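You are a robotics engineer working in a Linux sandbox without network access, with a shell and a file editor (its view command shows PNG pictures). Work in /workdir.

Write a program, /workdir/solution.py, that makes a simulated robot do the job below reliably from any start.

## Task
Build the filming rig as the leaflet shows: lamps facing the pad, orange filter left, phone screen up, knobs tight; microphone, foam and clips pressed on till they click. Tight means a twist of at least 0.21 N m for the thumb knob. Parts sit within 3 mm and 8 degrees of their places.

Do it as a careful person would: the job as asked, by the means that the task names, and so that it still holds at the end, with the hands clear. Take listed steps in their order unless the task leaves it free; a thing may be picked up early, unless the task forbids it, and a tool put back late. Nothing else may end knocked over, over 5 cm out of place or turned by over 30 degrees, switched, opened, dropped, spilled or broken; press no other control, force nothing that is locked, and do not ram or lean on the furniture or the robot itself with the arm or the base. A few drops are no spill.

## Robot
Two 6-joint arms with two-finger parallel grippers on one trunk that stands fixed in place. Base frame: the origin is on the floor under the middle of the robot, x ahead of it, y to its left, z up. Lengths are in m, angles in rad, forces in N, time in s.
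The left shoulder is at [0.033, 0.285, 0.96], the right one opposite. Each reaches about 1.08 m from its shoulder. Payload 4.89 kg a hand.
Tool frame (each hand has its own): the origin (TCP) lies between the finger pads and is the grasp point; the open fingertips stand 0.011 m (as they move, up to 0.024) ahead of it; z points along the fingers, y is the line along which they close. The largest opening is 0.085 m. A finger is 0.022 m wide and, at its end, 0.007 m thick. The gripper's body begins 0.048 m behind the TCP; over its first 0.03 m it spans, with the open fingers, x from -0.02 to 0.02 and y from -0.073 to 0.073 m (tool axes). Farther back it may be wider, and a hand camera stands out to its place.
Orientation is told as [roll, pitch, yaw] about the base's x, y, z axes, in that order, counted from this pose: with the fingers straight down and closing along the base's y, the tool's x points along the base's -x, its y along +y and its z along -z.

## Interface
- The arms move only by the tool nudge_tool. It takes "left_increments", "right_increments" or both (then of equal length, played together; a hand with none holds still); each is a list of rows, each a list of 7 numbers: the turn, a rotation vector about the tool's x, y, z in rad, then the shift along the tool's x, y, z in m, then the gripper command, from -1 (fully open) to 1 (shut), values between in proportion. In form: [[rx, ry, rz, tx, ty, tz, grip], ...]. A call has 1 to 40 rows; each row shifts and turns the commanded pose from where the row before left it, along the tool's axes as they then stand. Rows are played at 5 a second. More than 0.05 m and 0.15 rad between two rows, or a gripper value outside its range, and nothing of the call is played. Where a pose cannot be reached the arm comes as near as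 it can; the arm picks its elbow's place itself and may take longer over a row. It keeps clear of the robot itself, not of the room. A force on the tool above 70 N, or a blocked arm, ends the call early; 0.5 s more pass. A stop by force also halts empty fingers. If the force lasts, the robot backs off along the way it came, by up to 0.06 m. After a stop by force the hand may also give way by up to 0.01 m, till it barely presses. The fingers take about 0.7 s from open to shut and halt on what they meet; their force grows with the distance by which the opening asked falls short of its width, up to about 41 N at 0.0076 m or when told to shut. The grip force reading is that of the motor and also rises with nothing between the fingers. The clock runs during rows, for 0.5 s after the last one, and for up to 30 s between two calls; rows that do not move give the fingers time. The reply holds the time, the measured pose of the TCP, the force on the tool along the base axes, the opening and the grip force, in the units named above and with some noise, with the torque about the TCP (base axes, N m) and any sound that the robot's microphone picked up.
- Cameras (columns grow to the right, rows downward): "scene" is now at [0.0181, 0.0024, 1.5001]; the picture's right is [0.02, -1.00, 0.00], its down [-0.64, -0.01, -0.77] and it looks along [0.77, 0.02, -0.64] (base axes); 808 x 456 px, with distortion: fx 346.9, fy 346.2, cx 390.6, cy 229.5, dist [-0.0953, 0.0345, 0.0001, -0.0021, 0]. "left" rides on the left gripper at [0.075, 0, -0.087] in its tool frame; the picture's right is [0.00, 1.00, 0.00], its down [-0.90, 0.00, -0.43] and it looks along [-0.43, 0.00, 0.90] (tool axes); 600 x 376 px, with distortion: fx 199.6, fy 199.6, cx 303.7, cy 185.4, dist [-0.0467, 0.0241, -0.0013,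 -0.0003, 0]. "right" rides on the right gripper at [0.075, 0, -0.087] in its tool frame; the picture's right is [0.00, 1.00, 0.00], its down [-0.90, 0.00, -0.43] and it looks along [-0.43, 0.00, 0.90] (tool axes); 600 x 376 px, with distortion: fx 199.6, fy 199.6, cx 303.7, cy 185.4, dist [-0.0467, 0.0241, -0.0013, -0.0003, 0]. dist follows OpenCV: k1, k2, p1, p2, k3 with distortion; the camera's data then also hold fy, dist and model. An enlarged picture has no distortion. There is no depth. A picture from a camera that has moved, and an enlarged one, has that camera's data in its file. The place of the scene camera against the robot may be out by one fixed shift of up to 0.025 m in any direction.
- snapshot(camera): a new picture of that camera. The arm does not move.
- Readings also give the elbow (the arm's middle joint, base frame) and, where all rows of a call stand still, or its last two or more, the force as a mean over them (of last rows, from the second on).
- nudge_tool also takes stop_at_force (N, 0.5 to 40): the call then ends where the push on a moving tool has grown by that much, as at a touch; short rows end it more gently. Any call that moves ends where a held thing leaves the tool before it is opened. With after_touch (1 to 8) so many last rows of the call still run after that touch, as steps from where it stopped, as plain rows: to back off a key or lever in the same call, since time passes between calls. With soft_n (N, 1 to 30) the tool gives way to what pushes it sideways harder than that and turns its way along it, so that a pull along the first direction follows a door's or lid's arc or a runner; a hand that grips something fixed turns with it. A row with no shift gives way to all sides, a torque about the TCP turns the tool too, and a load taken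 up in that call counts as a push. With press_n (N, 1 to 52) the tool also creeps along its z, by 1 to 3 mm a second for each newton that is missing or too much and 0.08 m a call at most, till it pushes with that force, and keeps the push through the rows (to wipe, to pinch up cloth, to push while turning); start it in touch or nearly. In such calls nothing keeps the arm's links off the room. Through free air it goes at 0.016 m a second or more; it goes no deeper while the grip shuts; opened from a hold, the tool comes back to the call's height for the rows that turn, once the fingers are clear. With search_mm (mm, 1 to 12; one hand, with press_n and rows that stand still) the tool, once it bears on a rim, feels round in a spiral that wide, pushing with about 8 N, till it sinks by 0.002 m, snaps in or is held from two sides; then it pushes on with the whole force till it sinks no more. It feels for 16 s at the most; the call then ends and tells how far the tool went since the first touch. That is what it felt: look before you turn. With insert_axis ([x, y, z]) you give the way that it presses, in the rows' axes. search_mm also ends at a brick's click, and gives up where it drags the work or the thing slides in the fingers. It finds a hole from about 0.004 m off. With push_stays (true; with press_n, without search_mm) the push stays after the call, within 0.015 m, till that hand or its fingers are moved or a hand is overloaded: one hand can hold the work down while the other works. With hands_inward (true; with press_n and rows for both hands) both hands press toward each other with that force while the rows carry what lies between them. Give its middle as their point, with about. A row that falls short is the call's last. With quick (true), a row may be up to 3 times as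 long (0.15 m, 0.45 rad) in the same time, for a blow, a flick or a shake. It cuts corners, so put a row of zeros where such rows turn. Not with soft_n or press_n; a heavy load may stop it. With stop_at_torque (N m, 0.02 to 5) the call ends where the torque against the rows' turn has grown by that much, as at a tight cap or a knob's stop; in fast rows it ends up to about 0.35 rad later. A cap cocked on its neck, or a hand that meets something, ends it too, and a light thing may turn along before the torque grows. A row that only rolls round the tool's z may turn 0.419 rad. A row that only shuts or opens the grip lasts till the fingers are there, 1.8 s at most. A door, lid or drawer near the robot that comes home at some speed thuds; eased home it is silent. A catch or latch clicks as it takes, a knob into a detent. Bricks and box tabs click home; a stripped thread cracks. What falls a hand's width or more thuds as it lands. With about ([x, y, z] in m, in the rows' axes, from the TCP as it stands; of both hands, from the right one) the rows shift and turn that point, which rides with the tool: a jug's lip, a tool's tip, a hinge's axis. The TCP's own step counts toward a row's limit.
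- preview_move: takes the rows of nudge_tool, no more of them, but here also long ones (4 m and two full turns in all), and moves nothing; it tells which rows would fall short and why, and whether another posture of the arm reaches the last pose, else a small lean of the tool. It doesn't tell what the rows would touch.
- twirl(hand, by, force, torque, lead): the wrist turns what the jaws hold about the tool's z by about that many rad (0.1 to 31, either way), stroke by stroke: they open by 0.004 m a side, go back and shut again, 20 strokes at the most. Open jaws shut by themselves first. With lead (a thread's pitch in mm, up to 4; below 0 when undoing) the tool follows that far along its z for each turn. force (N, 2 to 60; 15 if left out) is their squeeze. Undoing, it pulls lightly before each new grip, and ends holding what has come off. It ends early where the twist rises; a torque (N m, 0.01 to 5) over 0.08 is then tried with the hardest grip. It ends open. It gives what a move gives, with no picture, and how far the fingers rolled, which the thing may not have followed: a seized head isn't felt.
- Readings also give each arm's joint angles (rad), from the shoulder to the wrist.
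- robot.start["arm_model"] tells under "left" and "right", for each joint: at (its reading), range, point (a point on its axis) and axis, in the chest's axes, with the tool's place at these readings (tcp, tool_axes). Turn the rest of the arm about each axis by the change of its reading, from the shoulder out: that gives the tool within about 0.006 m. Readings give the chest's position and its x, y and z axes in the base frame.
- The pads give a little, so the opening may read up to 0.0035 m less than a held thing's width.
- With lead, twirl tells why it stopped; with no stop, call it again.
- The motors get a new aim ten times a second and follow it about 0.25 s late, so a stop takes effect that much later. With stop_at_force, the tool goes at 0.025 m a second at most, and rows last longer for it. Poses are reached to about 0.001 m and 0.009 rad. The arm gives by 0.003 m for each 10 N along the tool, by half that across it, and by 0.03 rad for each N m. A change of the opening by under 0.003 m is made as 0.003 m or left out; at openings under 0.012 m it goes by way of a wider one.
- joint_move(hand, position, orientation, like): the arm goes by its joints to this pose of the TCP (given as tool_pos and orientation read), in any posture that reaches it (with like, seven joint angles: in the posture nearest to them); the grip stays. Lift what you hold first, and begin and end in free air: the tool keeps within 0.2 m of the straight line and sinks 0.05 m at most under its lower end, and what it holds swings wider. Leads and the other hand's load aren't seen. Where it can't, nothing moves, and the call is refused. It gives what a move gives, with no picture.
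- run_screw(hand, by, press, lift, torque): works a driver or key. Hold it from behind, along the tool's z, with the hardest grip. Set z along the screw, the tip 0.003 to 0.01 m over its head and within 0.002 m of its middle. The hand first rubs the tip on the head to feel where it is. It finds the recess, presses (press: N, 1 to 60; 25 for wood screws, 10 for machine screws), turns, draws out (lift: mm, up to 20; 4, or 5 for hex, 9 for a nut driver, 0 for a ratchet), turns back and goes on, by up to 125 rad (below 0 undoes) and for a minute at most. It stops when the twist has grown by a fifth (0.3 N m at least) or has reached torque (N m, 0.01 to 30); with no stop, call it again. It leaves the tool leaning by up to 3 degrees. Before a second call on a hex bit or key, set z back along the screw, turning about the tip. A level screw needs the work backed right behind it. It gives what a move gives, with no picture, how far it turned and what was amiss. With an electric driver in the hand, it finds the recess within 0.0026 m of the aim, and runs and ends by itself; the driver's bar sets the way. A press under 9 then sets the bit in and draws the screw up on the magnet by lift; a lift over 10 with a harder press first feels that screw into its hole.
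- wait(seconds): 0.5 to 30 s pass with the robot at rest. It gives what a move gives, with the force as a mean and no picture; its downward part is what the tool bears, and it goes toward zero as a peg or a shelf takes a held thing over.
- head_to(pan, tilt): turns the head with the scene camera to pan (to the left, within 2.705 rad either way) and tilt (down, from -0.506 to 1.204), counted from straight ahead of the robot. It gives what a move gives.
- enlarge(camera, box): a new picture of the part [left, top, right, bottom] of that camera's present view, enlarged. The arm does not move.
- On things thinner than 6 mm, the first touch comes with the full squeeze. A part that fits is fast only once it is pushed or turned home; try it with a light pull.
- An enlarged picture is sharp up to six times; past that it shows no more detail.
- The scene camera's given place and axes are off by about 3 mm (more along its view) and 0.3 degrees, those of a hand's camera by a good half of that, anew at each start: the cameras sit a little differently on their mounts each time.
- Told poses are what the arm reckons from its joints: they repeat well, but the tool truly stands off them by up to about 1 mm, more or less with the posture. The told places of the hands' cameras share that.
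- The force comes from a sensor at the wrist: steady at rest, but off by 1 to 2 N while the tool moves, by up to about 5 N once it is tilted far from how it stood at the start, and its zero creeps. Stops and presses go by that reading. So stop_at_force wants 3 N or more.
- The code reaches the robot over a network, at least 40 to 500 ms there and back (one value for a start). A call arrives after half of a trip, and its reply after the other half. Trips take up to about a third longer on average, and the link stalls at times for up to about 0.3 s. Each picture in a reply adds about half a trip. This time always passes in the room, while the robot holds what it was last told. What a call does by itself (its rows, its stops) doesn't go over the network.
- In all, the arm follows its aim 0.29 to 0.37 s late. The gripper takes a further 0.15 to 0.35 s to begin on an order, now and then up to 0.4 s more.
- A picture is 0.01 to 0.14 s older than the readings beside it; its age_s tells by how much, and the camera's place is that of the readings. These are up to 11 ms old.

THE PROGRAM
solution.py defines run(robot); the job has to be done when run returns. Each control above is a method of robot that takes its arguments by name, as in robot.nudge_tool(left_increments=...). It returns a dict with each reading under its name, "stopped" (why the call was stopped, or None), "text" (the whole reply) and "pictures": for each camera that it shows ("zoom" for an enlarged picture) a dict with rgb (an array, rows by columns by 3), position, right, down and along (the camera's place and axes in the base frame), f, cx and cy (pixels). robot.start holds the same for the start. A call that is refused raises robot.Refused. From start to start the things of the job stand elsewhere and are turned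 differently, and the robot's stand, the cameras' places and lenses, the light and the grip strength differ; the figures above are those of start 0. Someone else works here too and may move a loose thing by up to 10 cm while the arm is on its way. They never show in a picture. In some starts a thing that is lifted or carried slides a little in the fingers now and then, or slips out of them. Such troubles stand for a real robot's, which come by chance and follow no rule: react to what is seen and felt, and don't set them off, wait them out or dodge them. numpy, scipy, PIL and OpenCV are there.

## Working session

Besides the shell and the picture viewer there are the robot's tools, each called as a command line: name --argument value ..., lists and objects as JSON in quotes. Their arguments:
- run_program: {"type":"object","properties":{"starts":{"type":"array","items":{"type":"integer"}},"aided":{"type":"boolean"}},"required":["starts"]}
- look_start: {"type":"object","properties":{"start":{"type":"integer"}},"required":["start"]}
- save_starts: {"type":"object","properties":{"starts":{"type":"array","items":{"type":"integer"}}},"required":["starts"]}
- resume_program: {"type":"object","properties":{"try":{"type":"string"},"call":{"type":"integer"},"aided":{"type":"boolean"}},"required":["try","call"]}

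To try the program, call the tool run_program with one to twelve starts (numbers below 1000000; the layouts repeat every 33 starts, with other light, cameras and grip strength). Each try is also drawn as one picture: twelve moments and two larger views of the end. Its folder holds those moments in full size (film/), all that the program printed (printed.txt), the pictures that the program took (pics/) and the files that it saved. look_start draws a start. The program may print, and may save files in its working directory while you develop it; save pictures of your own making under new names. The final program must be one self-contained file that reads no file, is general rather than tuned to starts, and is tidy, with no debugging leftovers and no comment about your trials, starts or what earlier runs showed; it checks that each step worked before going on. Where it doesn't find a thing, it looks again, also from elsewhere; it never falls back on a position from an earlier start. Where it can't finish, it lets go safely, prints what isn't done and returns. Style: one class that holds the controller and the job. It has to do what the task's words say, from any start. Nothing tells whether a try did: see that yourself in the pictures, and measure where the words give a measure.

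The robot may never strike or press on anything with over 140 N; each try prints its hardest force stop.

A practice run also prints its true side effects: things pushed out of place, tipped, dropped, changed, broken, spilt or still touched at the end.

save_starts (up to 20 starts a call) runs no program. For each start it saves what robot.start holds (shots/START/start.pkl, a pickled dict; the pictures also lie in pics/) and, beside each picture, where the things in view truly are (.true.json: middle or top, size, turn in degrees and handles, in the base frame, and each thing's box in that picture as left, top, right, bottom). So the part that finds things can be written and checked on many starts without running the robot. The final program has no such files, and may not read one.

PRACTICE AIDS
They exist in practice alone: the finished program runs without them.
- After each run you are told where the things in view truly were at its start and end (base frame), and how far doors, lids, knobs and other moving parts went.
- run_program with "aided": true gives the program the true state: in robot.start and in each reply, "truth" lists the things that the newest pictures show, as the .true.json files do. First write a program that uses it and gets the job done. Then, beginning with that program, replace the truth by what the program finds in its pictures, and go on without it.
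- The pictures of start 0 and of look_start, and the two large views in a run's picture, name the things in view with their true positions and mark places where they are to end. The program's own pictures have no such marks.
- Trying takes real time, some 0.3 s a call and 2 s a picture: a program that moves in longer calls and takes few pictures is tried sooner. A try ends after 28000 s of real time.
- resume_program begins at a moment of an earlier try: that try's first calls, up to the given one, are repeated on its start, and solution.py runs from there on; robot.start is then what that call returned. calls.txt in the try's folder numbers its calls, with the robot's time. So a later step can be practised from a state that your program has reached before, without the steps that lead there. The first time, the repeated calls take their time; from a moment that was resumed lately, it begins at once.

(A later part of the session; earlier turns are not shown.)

run_program --starts '[19,20,23,24,25,27,28,30]'

```text
start 19: the program ran to its end; ended at 2196 s after 875 calls; force stops 0; side effects: none; picture: runs/029_start19/film.png
truly, at the start (base frame, m): rig base middle [0.81, 0.16, 0.76], turned -90.0 degrees; linen stage pad middle [0.917, 0.565, 0.754], turned 10.0 degrees; shoe lamp middle [0.67, 0.37, 0.772], turned -96.0 degrees; lamp battery middle [0.627, 0.412, 0.767], turned -79.0 degrees; orange lamp filter middle [0.745, 0.45, 0.774], turned -90.0 degrees; rig upright middle [0.9, 0.365, 0.834], turned -90.0 degrees; shoe lamp middle [0.681, 0.052, 0.76], turned -9.0 degrees; lamp battery middle [0.903, -0.313, 0.745], turned 40.0 degrees; blue lamp filter middle [0.745, -0.13, 0.774], turned -90.0 degrees; rig upright middle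 [0.9, -0.045, 0.834], turned -90.0 degrees; phone bridge middle [0.71, 0.564, 0.754], turned -24.0 degrees; phone middle [0.73, -0.235, 0.76], turned 0.0 degrees; microphone middle [0.89, -0.235, 0.792], turned -90.0 degrees; foam windshield middle [0.728, -0.159, 0.765], turned 0.0 degrees; thumb knob middle [0.75, 0.37, 0.757], turned -90.0 degrees; phone clip middle [0.84, 0.347, 0.753], turned -164.0 degrees
truly, at the end (base frame, m): rig base middle [0.81, 0.16, 0.76], turned -90.0 degrees; linen stage pad middle [0.8, 0.16, 0.756], turned 90.0 degrees; shoe lamp middle [0.76, 0.075, 0.774], turned 88.0 degrees; lamp battery middle [0.76, 0.25, 0.794], turned -90.0 degrees; orange lamp filter middle [0.761, 0.232, 0.788], turned 90.0 degrees; rig upright middle [0.84, 0.27, 0.836], turned 179.0 degrees; shoe lamp middle [0.761, 0.244, 0.774], turned -90.0 degrees; lamp battery middle [0.759, 0.068, 0.794], turned -92.0 degrees; blue lamp filter middle [0.761, 0.087, 0.788], turned -92.0 degrees; rig upright middle [0.84, 0.049, 0.836], turned -91.0 degrees; phone bridge middle [0.84, 0.16, 0.906], turned 90.0 degrees; phone middle [0.84, 0.159, 0.912], turned -90.0 degrees; microphone middle [0.874, 0.104, 0.794], turned 28.0 degrees; foam windshield middle [0.874, 0.104, 0.837], turned -60.0 degrees; thumb knob middle [0.84, 0.27, 0.917], turned 167.0 degrees; phone clip middle [0.84, 0.2, 0.913], turned 90.0 degrees
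The rig is built.

start 20: the program ran to its end; ended at 1983 s after 759 calls; force stops 0; side effects: none; picture: runs/029_start20/film.png
truly, at the start (base frame, m): rig base middle [0.81, 0.06, 0.76], turned -90.0 degrees; linen stage pad middle [0.88, 0.359, 0.754], turned -92.0 degrees; shoe lamp middle [0.638, 0.326, 0.772], turned -160.0 degrees; lamp battery middle [0.664, 0.476, 0.767], turned -24.0 degrees; orange lamp filter middle [0.757, 0.351, 0.774], turned -94.0 degrees; rig upright middle [0.905, 0.255, 0.834], turned -94.0 degrees; shoe lamp middle [0.687, -0.208, 0.772], turned -147.0 degrees; lamp battery middle [0.776, -0.195, 0.767], turned -23.0 degrees; blue lamp filter middle [0.745, -0.23, 0.774], turned -90.0 degrees; rig upright middle [0.9, -0.145, 0.834], turned -90.0 degrees; phone bridge middle [0.85, 0.459, 0.754], turned -14.0 degrees; phone middle [0.73, -0.335, 0.76], turned 0.0 degrees; microphone middle [0.89, -0.335, 0.792], turned -90.0 degrees; foam windshield middle [0.89, -0.416, 0.755], turned -9.0 degrees; thumb knob middle [0.732, 0.277, 0.757], turned 139.0 degrees; phone clip middle [0.649, 0.232, 0.753], turned -43.0 degrees
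truly, at the end (base frame, m): rig base middle [0.81, 0.06, 0.76], turned -90.0 degrees; linen stage pad middle [0.8, 0.06, 0.756], turned -90.0 degrees; shoe lamp middle [0.76, 0.145, 0.774], turned -91.0 degrees; lamp battery middle [0.76, 0.151, 0.794], turned 89.0 degrees; orange lamp filter middle [0.759, 0.133, 0.788], turned 90.0 degrees; rig upright middle [0.84, 0.17, 0.836], turned -91.0 degrees; shoe lamp middle [0.76, -0.025, 0.774], turned 91.0 degrees; lamp battery middle [0.76, -0.031, 0.794], turned 90.0 degrees; blue lamp filter middle [0.76, -0.013, 0.788], turned -90.0 degrees; rig upright middle [0.84, -0.051, 0.836], turned -90.0 degrees; phone bridge middle [0.84, 0.059, 0.906], turned -90.0 degrees; phone middle [0.84, 0.059, 0.912], turned -90.0 degrees; microphone middle [0.874, 0.005, 0.794], turned 41.0 degrees; foam windshield middle [0.874, 0.005, 0.837], turned -86.0 degrees; thumb knob middle [0.84, 0.17, 0.917], turned 113.0 degrees; phone clip middle [0.84, 0.099, 0.913], turned 90.0 degrees
The rig is built.

start 23: the program ran to its end; ended at 2050 s after 870 calls; force stops 0; side effects: none; picture: runs/029_start23/film.png
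truly, at the start (base frame, m): rig base middle [0.796, 0.061, 0.76], turned -2.0 degrees; linen stage pad middle [0.868, 0.367, 0.754], turned -88.0 degrees; shoe lamp middle [0.685, 0.304, 0.772], turned 126.0 degrees; lamp battery middle [0.685, 0.216, 0.759], turned -84.0 degrees; orange lamp filter middle [0.745, 0.35, 0.774], turned -90.0 degrees; rig upright middle [0.9, 0.265, 0.834], turned -90.0 degrees; shoe lamp middle [0.678, -0.059, 0.76], turned -22.0 degrees; lamp battery middle [0.631, -0.304, 0.767], turned 76.0 degrees; blue lamp filter middle [0.745, -0.23, 0.774], turned -90.0 degrees; rig upright middle [0.9, -0.145, 0.834], turned -90.0 degrees; phone bridge middle [0.78, 0.464, 0.764], turned 0.0 degrees; phone middle [0.73, -0.335, 0.76], turned 0.0 degrees; microphone middle [0.89, -0.335, 0.792], turned -90.0 degrees; foam windshield middle [0.826, -0.068, 0.755], turned -15.0 degrees; thumb knob middle [0.769, 0.251, 0.757], turned 80.0 degrees; phone clip middle [0.852, 0.253, 0.753], turned -174.0 degrees
truly, at the end (base frame, m): rig base middle [0.796, 0.061, 0.76], turned -2.0 degrees; linen stage pad middle [0.796, 0.052, 0.756], turned 178.0 degrees; shoe lamp middle [0.88, 0.009, 0.774], turned 178.0 degrees; lamp battery middle [0.886, 0.008, 0.794], turned -2.0 degrees; orange lamp filter middle [0.721, 0.013, 0.788], turned 179.0 degrees; rig upright middle [0.907, 0.087, 0.836], turned -3.0 degrees; shoe lamp middle [0.71, 0.014, 0.774], turned -1.0 degrees; lamp battery middle [0.703, 0.014, 0.794], turned -1.0 degrees; blue lamp filter middle [0.867, 0.009, 0.788], turned -2.0 degrees; rig upright middle [0.686, 0.094, 0.836], turned 88.0 degrees; phone bridge middle [0.796, 0.091, 0.907], turned -2.0 degrees; phone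 middle [0.796, 0.091, 0.913], turned 178.0 degrees; microphone middle [0.853, 0.124, 0.794], turned -70.0 degrees; foam windshield middle [0.853, 0.124, 0.837], turned 121.0 degrees; thumb knob middle [0.686, 0.093, 0.917], turned -161.0 degrees; phone clip middle [0.836, 0.089, 0.913], turned 178.0 degrees
The rig is built.

start 24: the program ran to its end; ended at 1262 s after 509 calls; force stops 0; side effects: none; picture: runs/029_start24/film.png
truly, at the start (base frame, m): rig base middle [0.788, 0.095, 0.76], turned 14.0 degrees; linen stage pad middle [0.868, 0.417, 0.754], turned -88.0 degrees; shoe lamp middle [0.649, 0.306, 0.772], turned 108.0 degrees; lamp battery middle [0.718, 0.345, 0.767], turned -20.0 degrees; orange lamp filter middle [0.745, 0.4, 0.774], turned -90.0 degrees; rig upright middle [0.9, 0.315, 0.834], turned -90.0 degrees; shoe lamp middle [0.66, -0.137, 0.772], turned -92.0 degrees; lamp battery middle [0.63, -0.321, 0.767], turned 100.0 degrees; blue lamp filter middle [0.745, -0.182, 0.774], turned -93.0 degrees; rig upright middle [0.904, -0.105, 0.834], turned -93.0 degrees; phone bridge middle [0.819, 0.532, 0.761], turned -3.0 degrees; phone middle [0.724, -0.286, 0.76], turned -3.0 degrees; microphone middle [0.884, -0.294, 0.792], turned -93.0 degrees; foam windshield middle [0.771, -0.091, 0.765], turned 167.0 degrees; thumb knob middle [0.746, 0.29, 0.757], turned 145.0 degrees; phone clip middle [0.824, 0.266, 0.753], turned 67.0 degrees
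truly, at the end (base frame, m): rig base middle [0.788, 0.095, 0.76], turned 14.0 degrees; linen stage pad middle [0.79, 0.086, 0.756], turned -166.0 degrees; shoe lamp middle [0.882, 0.068, 0.774], turned -167.0 degrees; lamp battery middle [0.888, 0.069, 0.794], turned 13.0 degrees; orange lamp filter middle [0.729, 0.029, 0.788], turned -165.0 degrees; rig upright middle [0.887, 0.152, 0.836], turned -76.0 degrees; shoe lamp middle [0.718, 0.026, 0.774], turned 16.0 degrees; lamp battery middle [0.712, 0.024, 0.794], turned 16.0 degrees; blue lamp filter middle [0.87, 0.065, 0.788], turned 13.0 degrees; rig upright middle [0.674, 0.098, 0.836], turned 14.0 degrees; phone bridge middle [0.819, 0.532, 0.761], turned -3.0 degrees; phone middle [0.724, -0.286, 0.76], turned -3.0 degrees; microphone middle [0.825, 0.171, 0.794], turned 167.0 degrees; foam windshield middle [0.825, 0.171, 0.837], turned 8.0 degrees; thumb knob middle [0.746, 0.29, 0.757], turned 145.0 degrees; phone clip middle [0.824, 0.266, 0.753], turned 67.0 degrees
Not done, as no grip serves: bridge, left knob, right knob, phone, left clip, right clip.

start 25: the program ran to its end; ended at 1872 s after 728 calls; force stops 0; side effects: none; picture: runs/029_start25/film.png
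truly, at the start (base frame, m): rig base middle [0.772, 0.063, 0.76], turned 24.0 degrees; linen stage pad middle [0.883, 0.377, 0.754], turned -89.0 degrees; shoe lamp middle [0.705, 0.293, 0.772], turned -81.0 degrees; lamp battery middle [0.625, 0.224, 0.759], turned -90.0 degrees; orange lamp filter middle [0.76, 0.362, 0.774], turned -91.0 degrees; rig upright middle [0.913, 0.274, 0.834], turned -91.0 degrees; shoe lamp middle [0.651, -0.165, 0.772], turned 54.0 degrees; lamp battery middle [0.666, -0.108, 0.767], turned 10.0 degrees; blue lamp filter middle [0.752, -0.223, 0.774], turned -94.0 degrees; rig upright middle [0.913, -0.149, 0.834], turned -94.0 degrees; phone bridge middle [0.742, 0.434, 0.76], turned -3.0 degrees; phone middle [0.73, -0.327, 0.76], turned -4.0 degrees; microphone middle [0.889, -0.338, 0.792], turned -94.0 degrees; foam windshield middle [0.889, -0.108, 0.765], turned -100.0 degrees; thumb knob middle [0.763, 0.282, 0.757], turned -91.0 degrees; phone clip middle [0.833, 0.279, 0.757], turned -1.0 degrees
truly, at the end (base frame, m): rig base middle [0.772, 0.063, 0.76], turned 24.0 degrees; linen stage pad middle [0.776, 0.053, 0.756], turned -156.0 degrees; shoe lamp middle [0.869, 0.052, 0.774], turned -156.0 degrees; lamp battery middle [0.875, 0.055, 0.794], turned 24.0 degrees; orange lamp filter middle [0.727, -0.013, 0.788], turned -156.0 degrees; rig upright middle [0.86, 0.135, 0.836], turned -66.0 degrees; shoe lamp middle [0.715, -0.018, 0.774], turned 24.0 degrees; lamp battery middle [0.709, -0.021, 0.794], turned 24.0 degrees; blue lamp filter middle [0.858, 0.047, 0.788], turned -156.0 degrees; rig upright middle [0.66, 0.045, 0.836], turned -156.0 degrees; phone bridge middle [0.761, 0.09, 0.906], turned 24.0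 degrees; phone middle [0.76, 0.09, 0.912], turned 24.0 degrees; microphone middle [0.796, 0.144, 0.794], turned 139.0 degrees; foam windshield middle [0.796, 0.144, 0.837], turned -80.0 degrees; thumb knob middle [0.86, 0.135, 0.917], turned 100.0 degrees; phone clip middle [0.797, 0.106, 0.913], turned 25.0 degrees
The rig is built.

start 27: the program ran to its end; ended at 2037 s after 808 calls; force stops 0; side effects: none; picture: runs/029_start27/film.png
truly, at the start (base frame, m): rig base middle [0.798, 0.066, 0.76], turned -93.0 degrees; linen stage pad middle [0.868, 0.367, 0.754], turned -88.0 degrees; shoe lamp middle [0.644, 0.25, 0.772], turned -16.0 degrees; lamp battery middle [0.861, 0.297, 0.767], turned 158.0 degrees; orange lamp filter middle [0.745, 0.35, 0.774], turned -90.0 degrees; rig upright middle [0.9, 0.265, 0.834], turned -90.0 degrees; shoe lamp middle [0.654, -0.175, 0.772], turned -174.0 degrees; lamp battery middle [0.63, -0.363, 0.767], turned -23.0 degrees; blue lamp filter middle [0.745, -0.23, 0.774], turned -90.0 degrees; rig upright middle [0.9, -0.145, 0.834], turned -90.0 degrees; phone bridge middle [0.825, 0.468, 0.761], turned 163.0 degrees; phone middle [0.73, -0.335, 0.76], turned 0.0 degrees; microphone middle [0.89, -0.335, 0.792], turned -90.0 degrees; foam windshield middle [0.87, -0.376, 0.765], turned 68.0 degrees; thumb knob middle [0.765, 0.283, 0.757], turned 34.0 degrees; phone clip middle [0.82, 0.269, 0.757], turned 0.0 degrees
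truly, at the end (base frame, m): rig base middle [0.798, 0.066, 0.76], turned -93.0 degrees; linen stage pad middle [0.788, 0.067, 0.756], turned -93.0 degrees; shoe lamp middle [0.754, 0.154, 0.774], turned -94.0 degrees; lamp battery middle [0.754, 0.16, 0.794], turned -94.0 degrees; orange lamp filter middle [0.753, 0.142, 0.788], turned 87.0 degrees; rig upright middle [0.835, 0.174, 0.836], turned 176.0 degrees; shoe lamp middle [0.743, -0.015, 0.774], turned 87.0 degrees; lamp battery middle [0.743, -0.022, 0.794], turned 86.0 degrees; blue lamp filter middle [0.743, -0.003, 0.788], turned -94.0 degrees; rig upright middle [0.822, -0.045, 0.836], turned -94.0 degrees; phone bridge middle [0.829, 0.064, 0.906], turned -93.0 degrees; phone middle [0.829, 0.064, 0.912], turned -93.0 degrees; microphone middle [0.859, 0.007, 0.794], turned -168.0 degrees; foam windshield middle [0.859, 0.007, 0.837], turned -64.0 degrees; thumb knob middle [0.835, 0.174, 0.917], turned -180.0 degrees; phone clip middle [0.831, 0.104, 0.913], turned -93.0 degrees
The rig is built.

start 28: the program ran to its end; ended at 2020 s after 819 calls; force stops 0; side effects: none; picture: runs/029_start28/film.png
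truly, at the start (base frame, m): rig base middle [0.8, 0.07, 0.76], turned 17.0 degrees; linen stage pad middle [0.868, 0.367, 0.754], turned -88.0 degrees; shoe lamp middle [0.684, 0.298, 0.772], turned 26.0 degrees; lamp battery middle [0.598, 0.308, 0.745], turned 12.0 degrees; orange lamp filter middle [0.745, 0.35, 0.774], turned -90.0 degrees; rig upright middle [0.9, 0.265, 0.834], turned -90.0 degrees; shoe lamp middle [0.694, -0.157, 0.772], turned -122.0 degrees; lamp battery middle [0.864, -0.202, 0.767], turned 77.0 degrees; blue lamp filter middle [0.755, -0.245, 0.774], turned -84.0 degrees; rig upright middle [0.901, -0.145, 0.834], turned -84.0 degrees; phone bridge middle [0.78, 0.464, 0.764], turned 0.0 degrees; phone middle [0.75, -0.351, 0.76], turned 6.0 degrees; microphone middle [0.909, -0.335, 0.792], turned -84.0 degrees; foam windshield middle [0.892, -0.263, 0.765], turned 30.0 degrees; thumb knob middle [0.752, 0.232, 0.757], turned -87.0 degrees; phone clip middle [0.821, 0.299, 0.757], turned 66.0 degrees
truly, at the end (base frame, m): rig base middle [0.8, 0.07, 0.76], turned 17.0 degrees; linen stage pad middle [0.802, 0.06, 0.756], turned -163.0 degrees; shoe lamp middle [0.896, 0.047, 0.774], turned -163.0 degrees; lamp battery middle [0.902, 0.049, 0.794], turned 17.0 degrees; orange lamp filter middle [0.745, 0.002, 0.788], turned -163.0 degrees; rig upright middle [0.897, 0.131, 0.836], turned -164.0 degrees; shoe lamp middle [0.733, -0.002, 0.774], turned 17.0 degrees; lamp battery middle [0.727, -0.004, 0.794], turned -163.0 degrees; blue lamp filter middle [0.885, 0.043, 0.788], turned -163.0 degrees; rig upright middle [0.686, 0.067, 0.836], turned 16.0 degrees; phone bridge middle [0.791, 0.099, 0.906], turned 17.0 degrees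; phone middle [0.79, 0.099, 0.912], turned 17.0 degrees; microphone middle [0.834, 0.147, 0.794], turned -122.0 degrees; foam windshield middle [0.834, 0.147, 0.837], turned -50.0 degrees; thumb knob middle [0.897, 0.131, 0.917], turned -41.0 degrees; phone clip middle [0.829, 0.111, 0.913], turned 17.0 degrees
The rig is built.

start 30: the program ran to its end; ended at 2009 s after 790 calls; force stops 0; side effects: none; picture: runs/029_start30/film.png
truly, at the start (base frame, m): rig base middle [0.759, -0.001, 0.76], turned 13.0 degrees; linen stage pad middle [0.883, 0.32, 0.754], turned -83.0 degrees; shoe lamp middle [0.699, 0.22, 0.772], turned 109.0 degrees; lamp battery middle [0.615, 0.176, 0.759], turned 45.0 degrees; orange lamp filter middle [0.762, 0.291, 0.774], turned -85.0 degrees; rig upright middle [0.924, 0.222, 0.834], turned -85.0 degrees; shoe lamp middle [0.717, -0.258, 0.772], turned 65.0 degrees; lamp battery middle [0.906, -0.135, 0.745], turned 51.0 degrees; blue lamp filter middle [0.76, -0.294, 0.774], turned -87.0 degrees; rig upright middle [0.911, -0.202, 0.834], turned -87.0 degrees; phone bridge middle [0.936, 0.402, 0.759], turned -7.0 degrees; phone middle [0.75, -0.4, 0.76], turned 3.0 degrees; microphone middle [0.91, -0.393, 0.792], turned -87.0 degrees; foam windshield middle [0.741, -0.193, 0.765], turned 53.0 degrees; thumb knob middle [0.781, 0.233, 0.757], turned 70.0 degrees; phone clip middle [0.616, 0.307, 0.748], turned -6.0 degrees
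truly, at the end (base frame, m): rig base middle [0.759, -0.001, 0.76], turned 13.0 degrees; linen stage pad middle [0.762, -0.011, 0.756], turned -167.0 degrees; shoe lamp middle [0.853, -0.03, 0.774], turned -167.0 degrees; lamp battery middle [0.682, -0.07, 0.794], turned 13.0 degrees; orange lamp filter middle [0.699, -0.066, 0.788], turned -167.0 degrees; rig upright middle [0.859, 0.053, 0.836], turned -78.0 degrees; shoe lamp middle [0.688, -0.069, 0.774], turned 13.0 degrees; lamp battery middle [0.859, -0.028, 0.794], turned 13.0 degrees; blue lamp filter middle [0.842, -0.033, 0.788], turned -167.0 degrees; rig upright middle [0.645, 0.003, 0.836], turned -78.0 degrees; phone bridge middle [0.751, 0.028, 0.906], turned 14.0 degrees; phone middle [0.75, 0.028, 0.912], turned 14.0 degrees; microphone middle [0.797, 0.074, 0.794], turned -67.0 degrees; foam windshield middle [0.797, 0.074, 0.837], turned 37.0 degrees; thumb knob middle [0.859, 0.053, 0.917], turned 173.0 degrees; phone clip middle [0.712, 0.019, 0.913], turned 14.0 degrees
The rig is built.
```

```bash
cd /workdir; ls; wc -l src/*.py; tail -30 logs/029_start24.log | cut -c1-220
```

```text
__pycache__
base0.py
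build.py
caltest.py
data
dbg.py
dev.py
devsolution.py
ed.py
findtest.py
lg.sh
load.py
logs
measure.py
mont.py
padfit.py
pics
plantest.py
runs
shots
showfit.py
sm.py
solution.py
src
src_bak_017
src_bak_019
src_bak_020
src_bak_021
src_bak_022
src_bak_024
src_bak_026
src_bak_027
start0
tmp
tones.py
tri.py
util.py
   192 src/a_geom.py
    88 src/b_shapes.py
   202 src/c_vision.py
   130 src/d_arm.py
   255 src/e_find.py
   178 src/f_kinds.py
   467 src/m_class.py
    98 src/n_plan.py
   594 src/o_act.py
  2204 total
 495  1222 RESULT right lamp 2 0.80 [-0.68  0.46 -0.66] 0.3 deg
 495  1222 RESULT left battery 2 0.91 [ 0.75  0.05 -2.56] 0.5 deg
 495  1222 RESULT right battery 2 0.87 [ 0.68 -0.55 -0.65] 0.2 deg
 495  1222 RESULT orange filter 2 0.91 [ 0.74  0.39 -2.05] 0.2 deg
 495  1222 RESULT blue filter 2 0.86 [-0.17 -0.6  -1.71] 0.6 deg
 495  1222 RESULT left upright 2 0.84 [-0.47 -0.11 -1.75] 0.3 deg
 495  1222 RESULT right upright 2 0.83 [ 0.34  0.48 -0.06] 0.1 deg
 495  1222   recheck bridge 0.83 0.74 d [ 0.1 -1.   0. ] r [-1.3  0.1  0. ]
 495  1222   recheck phone 0.66 0.55 d [ 1.7  3.4 -0.1] r [0.6 0.1 0. ]
 495  1222   recheck clip 0.79 0.67 d [-2.   1.2 -0. ] r [-0.2  0.   0.4]
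 495  1222   recheck clip 0.99 0.99 d [-0.3 -1.1  0. ] r [ 0.1 -0.1 -0.5]
 495  1222   recheck knob 0.91 0.82 d [ 0.1 -0.1  0. ] r [-0.1 -0.1 -0. ]
 495  1222   recheck knob 0.85 0.73 d [-0.4 -2.1 -0.1] r [ 0.1 -0.   0. ]
 496  1230    play left 20 {} miss [-0.3  0.2 -0.2] [-0.1 -0.2 -0.1] F [-0.7 -1.1  1.1] open 35.3 
 498  1234    play left 14 {} miss [0.5 0.1 0.1] [-0.   0.   0.1] F [-1.1 -0.1  0. ] open 35.3 
 499  1234 inspect bridge support 0.84 of [0.84 0.73 0.83] [0.76 0.63 0.75] d [-0.2 -0.5  0.4] r [-1.5  0.  -0.1] at [819. 532. 760.] up [ 0.04 -0.19  0.98] low 744.9
 499  1234 TROUBLE no grip serves
 499  1234 ==== checkpoint bridge real 760 cpu 160 MB 393
 500  1241    play left 13 {} miss [ 0.1 -0.1 -0.2] [ 0.1 -0.  -0. ] F [-1.  -0.3  0.2] open 35.3 
 502  1244    play left 9 {} miss [ 0.5 -0.   0.2] [-0.1 -0.1  0.2] F [-2.3  0.4 -0.5] open 35.3 
 503  1244 inspect bridge support 0.87 of [0.86 0.87 0.85] [0.81 0.81 0.8 ] d [-0.2  0.3  0.3] r [   4.5  -36.2 -176.2] at [819. 533. 760.] up [-0.03  0.21  0.98] low 744.8
 503  1244 TROUBLE no grip serves
 503  1244 ==== checkpoint bridge real 766 cpu 163 MB 393
 504  1250    play left 9 {} miss [ 0.2  0.2 -0.1] [ 0.1 -0.1 -0.1] F [-0.7  0.  -0.3] open 35.3 
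 506  1254    play left 12 {} miss [-0.1 -0.1 -0.2] [ 0.2 -0.2  0.1] F [-2.  -0.2  0.3] open 35.3 
 507  1254 inspect bridge support 0.83 of [0.83 0.83 0.77] [0.75 0.75 0.69] d [ 0.3 -0.1  1.2] r [ -4.3  37.9 175.9] at [819. 532. 761.] up [ 0.03 -0.21  0.98] low 745.9
 507  1254 TROUBLE no grip serves
 508  1261    play left 20 {} miss [-0.2  0.6 -0.3] [-0.  -0.2 -0. ] F [-0.2 -0.2  0.3] open 35.3 
 509  1262    play right 3 {} miss [-0.1  0.6 -0.7] [-0.1  0.   0. ] F [-0.7 -0.2  0.3] open 35.3 
 509  1262 ==== checkpoint end real 774 cpu 166 MB 393
```

```bash
cd /workdir; cat src/n_plan.py
```

```text
    # ------------------------------------------------------------ planning

    def jaw_room(self, hand, thing, T, tools, gap):
        """How near the hand, that far open, comes to anything on its way to these grips on a part at that pose."""
        poses = np.concatenate([tools @ pose(-back * Z) for back in (0, 0.012, 0.025, APPROACH)])
        obstacles = self.obstacles(thing) + [Record(shape=thing.shape, pose=T)]
        return self.clearance(hand, poses, hand_balls(min(gap, FULL_OPEN)), obstacles, 5 * MM).reshape(4, -1).min(0)

    def crowding(self, hand, thing, state, tools, width):
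        """What the nearness of other things adds to the cost of these grips."""
        poses = np.concatenate([shifted(tools, way) for way in state.ways])
        shut = self.clearance(hand, poses, hand_balls(width), self.obstacles(thing), 5 * MM).reshape(len(state.ways), -1).min(0)
        narrow, wide = (self.jaw_room(hand, thing, state.pose, tools, width + 2 * margin) for margin in (state.margin, 7 * MM))
        above = self.clearance(hand, shifted(tools, 0.2 * Z), hand_balls(width), [], passing=True)
        reached = (reach_room(hand.name, tools @ pose(-APPROACH * Z)) > 0.002) & (above > 0.02)
        costs = 0.25 * np.clip(1 - shut / (4 * MM), 0, 1) + 0.25 * np.clip(1 - np.minimum(wide, shut + MM) / (2 * MM), 0, 1)
        return np.where(reached & (np.minimum(shut, narrow) > 0.9 * MM - state.daring), costs, np.inf)

    def parking(self, thing, ups):
        """Poses with one of these sides up in which the part could be set down on free ground, each with what it costs."""
        grid = np.array(list(product(np.arange(self.front + 0.05, self.middle[0] + 0.14, 0.01),
                                     self.middle[1] + np.arange(-0.52, 0.53, 0.01), [TABLE])))
        size, level = min(thing.shape.radius, 0.06), np.ones(len(grid), bool)
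        for tray in self.fixtures[:2]:
            inside = (tray.shape.high - np.abs(place(inv(tray.pose), grid)))[:, :2].min(1)
            grid[inside > 0, 2], level = MAT, level & (np.abs(inside) > 0.8 * size + 0.005)
        points = np.vstack([place(other.pose, np.vstack([other.shape.edge, other.shape.skin])) for other in self.obstacles(thing)])
        crowd = cKDTree(points[points[:, 2] > MAT + 0.5 * MM, :2])
        room = crowd.query(grid[:, :2])[0] - size
        level &= (np.abs(place(inv(self.base.pose), grid)) > self.base.shape.high + size + 0.01)[:, :2].any(1)
        costs = (10 * np.clip(0.055 - room, 0, 1) + 0.5 * np.linalg.norm(grid - thing.pose[:3, 3], axis=1)
                 + 0.7 * (grid[:, 0] - self.front))
        costs[~level | (room < 0.012)] = np.inf
        turns, found = ways_to_lie(ups, thing.kind.turns, 30), []
        while len(turns) and costs.min() < np.inf and len(found) < 7 * len(turns):
            spot = grid[costs.argmin()]
            found += [(T, costs.min()) for T in resting(thing.shape, turns, spot, spot[2])
                      for outline in [place(T, thing.shape.edge)[:, :2]] if crowd.query(outline)[0].min() > 6 * MM
                      and outline[:, 0].min() > self.front + 0.015 and outline[:, 1].max() < self.wall - 0.04]
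            costs[np.linalg.norm((grid - spot) * [0.7, 1, 0], axis=1) < 0.1] = np.inf
        return found

    def way_out(self, thing):
        """The shifts that take a loose part into free air: up, or first out of a seat that it is partly in."""
        for spot in self.next_step():
            seat, way = self.seat(spot)
            left = seat[:3, 3] + way - thing.pose[:3, 3]
            if spot.kind == thing.kind.name and np.linalg.norm(left - way / 2) < np.linalg.norm(way) / 2 + 3 * MM:
                return [unit(way) * (left @ unit(way)), unit(way) * (left @ unit(way)) + LIFT * Z]
        return [LIFT * Z]

    def plan(self, thing, goals, way, parking=(), leaning=False):
        """The cheapest chain of moves that takes the part to one of the goals, which it enters against that way.

        Goals and parking are poses with what they cost. Gives the chain's cost and its first move, or None if there is none.
        """
        kind, hands = thing.kind, list(self.hands.values())
        lifted = [0 * Z, LIFT * Z]
        states = [Record(pose=thing.pose, ways=[0 * Z] + self.way_out(thing), margin=3.5 * MM, daring=0.3 * MM * self.mishaps, extra=0.0)]
        states += [Record(pose=T, ways=[0 * Z, way / 2, way, way + HOVER * Z], margin=2 * MM, daring=0.0, extra=cost) for T, cost in goals]
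        states += [Record(pose=T, ways=lifted, margin=3.5 * MM, daring=0.0, extra=REGRIP + cost) for T, cost in parking]
        costs = np.array([[ease(hand.name, kind, state.pose, state.ways[::len(state.ways) - 1]) for state in states] for hand in hands], np.float32)
        for k, state in enumerate(states):
            costs[:, k] += headroom(kind, state.pose) + (upper_end(kind, state.pose) if leaning and 0 < k <= len(goals) else 0)
        for name, tool in thing.misses:
            unlike = np.sum(((thing.pose @ kind.grips)[..., :3, :3] - tool[:3, :3]) ** 2, (-1, -2))
            costs[list(self.hands).index(name), 0] += 0.1 + 0.5 * np.exp(-4 * unlike)
        best, checked = costs.min(2), np.zeros(costs.shape, bool)
        for _ in range(400):
            cost, moves = cheapest(best, np.array([state.extra for state in states]) + 1e-3, len(goals))
            open_ends = [(h, a, b) for h, g, *ends in moves for a, b in (ends, ends[::-1]) if not checked[h, a, costs[h, a, :, g].argmin(), g]]
            if not open_ends:
                break
            for h, a, b in open_ends:
                promise = np.where(checked[h, a], np.inf, costs[h, a] + best[h, b])
                likes, grips = np.unravel_index(np.argsort(promise, None)[:min(80, np.isfinite(promise).sum())], promise.shape)
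                for width in np.unique(kind.widths[grips]):
                    like, grip = likes[kind.widths[grips] == width], grips[kind.widths[grips] == width]
                    costs[h, a, like, grip] += self.crowding(hands[h], thing, states[a], states[a].pose @ kind.grips[like, grip], width)
                checked[h, a, likes, grips], best[h, a] = True, costs[h, a].min(0)
        if open_ends or not moves:
            return np.inf, None
        h, grip, _, end = moves[0]
        take, leave = (kind.grips[costs[h, k, :, grip].argmin(), grip] for k in (0, end))
        return cost, Record(hand=hands[h], grip=take, width=kind.widths[grip], target=states[end].pose @ leave @ inv(take),
                            last=end <= len(goals) and not leaning)

    def plan_turning(self, thing, seat, way):
        """The first move that brings a flat part right side up, handy for its seat: it is leant on an edge and let down."""
        start, goals = thing.pose, []
        for T, cost in self.parking(thing, [Z]):
            thing.pose = T
            cost += min(self.plan(thing, [(seat, 0)], way)[0], 8)
            goals += [(tipped(thing.shape, T, lean * T[:3, :3] @ axis), cost + lean)
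                      for axis, lean in product((X, -X, Y, -Y), (0.6, 1.0, 1.2))]
        thing.pose = start
        return self.plan(thing, goals, LIFT * Z, self.parking(thing, [-Z]), leaning=True)[1]
```

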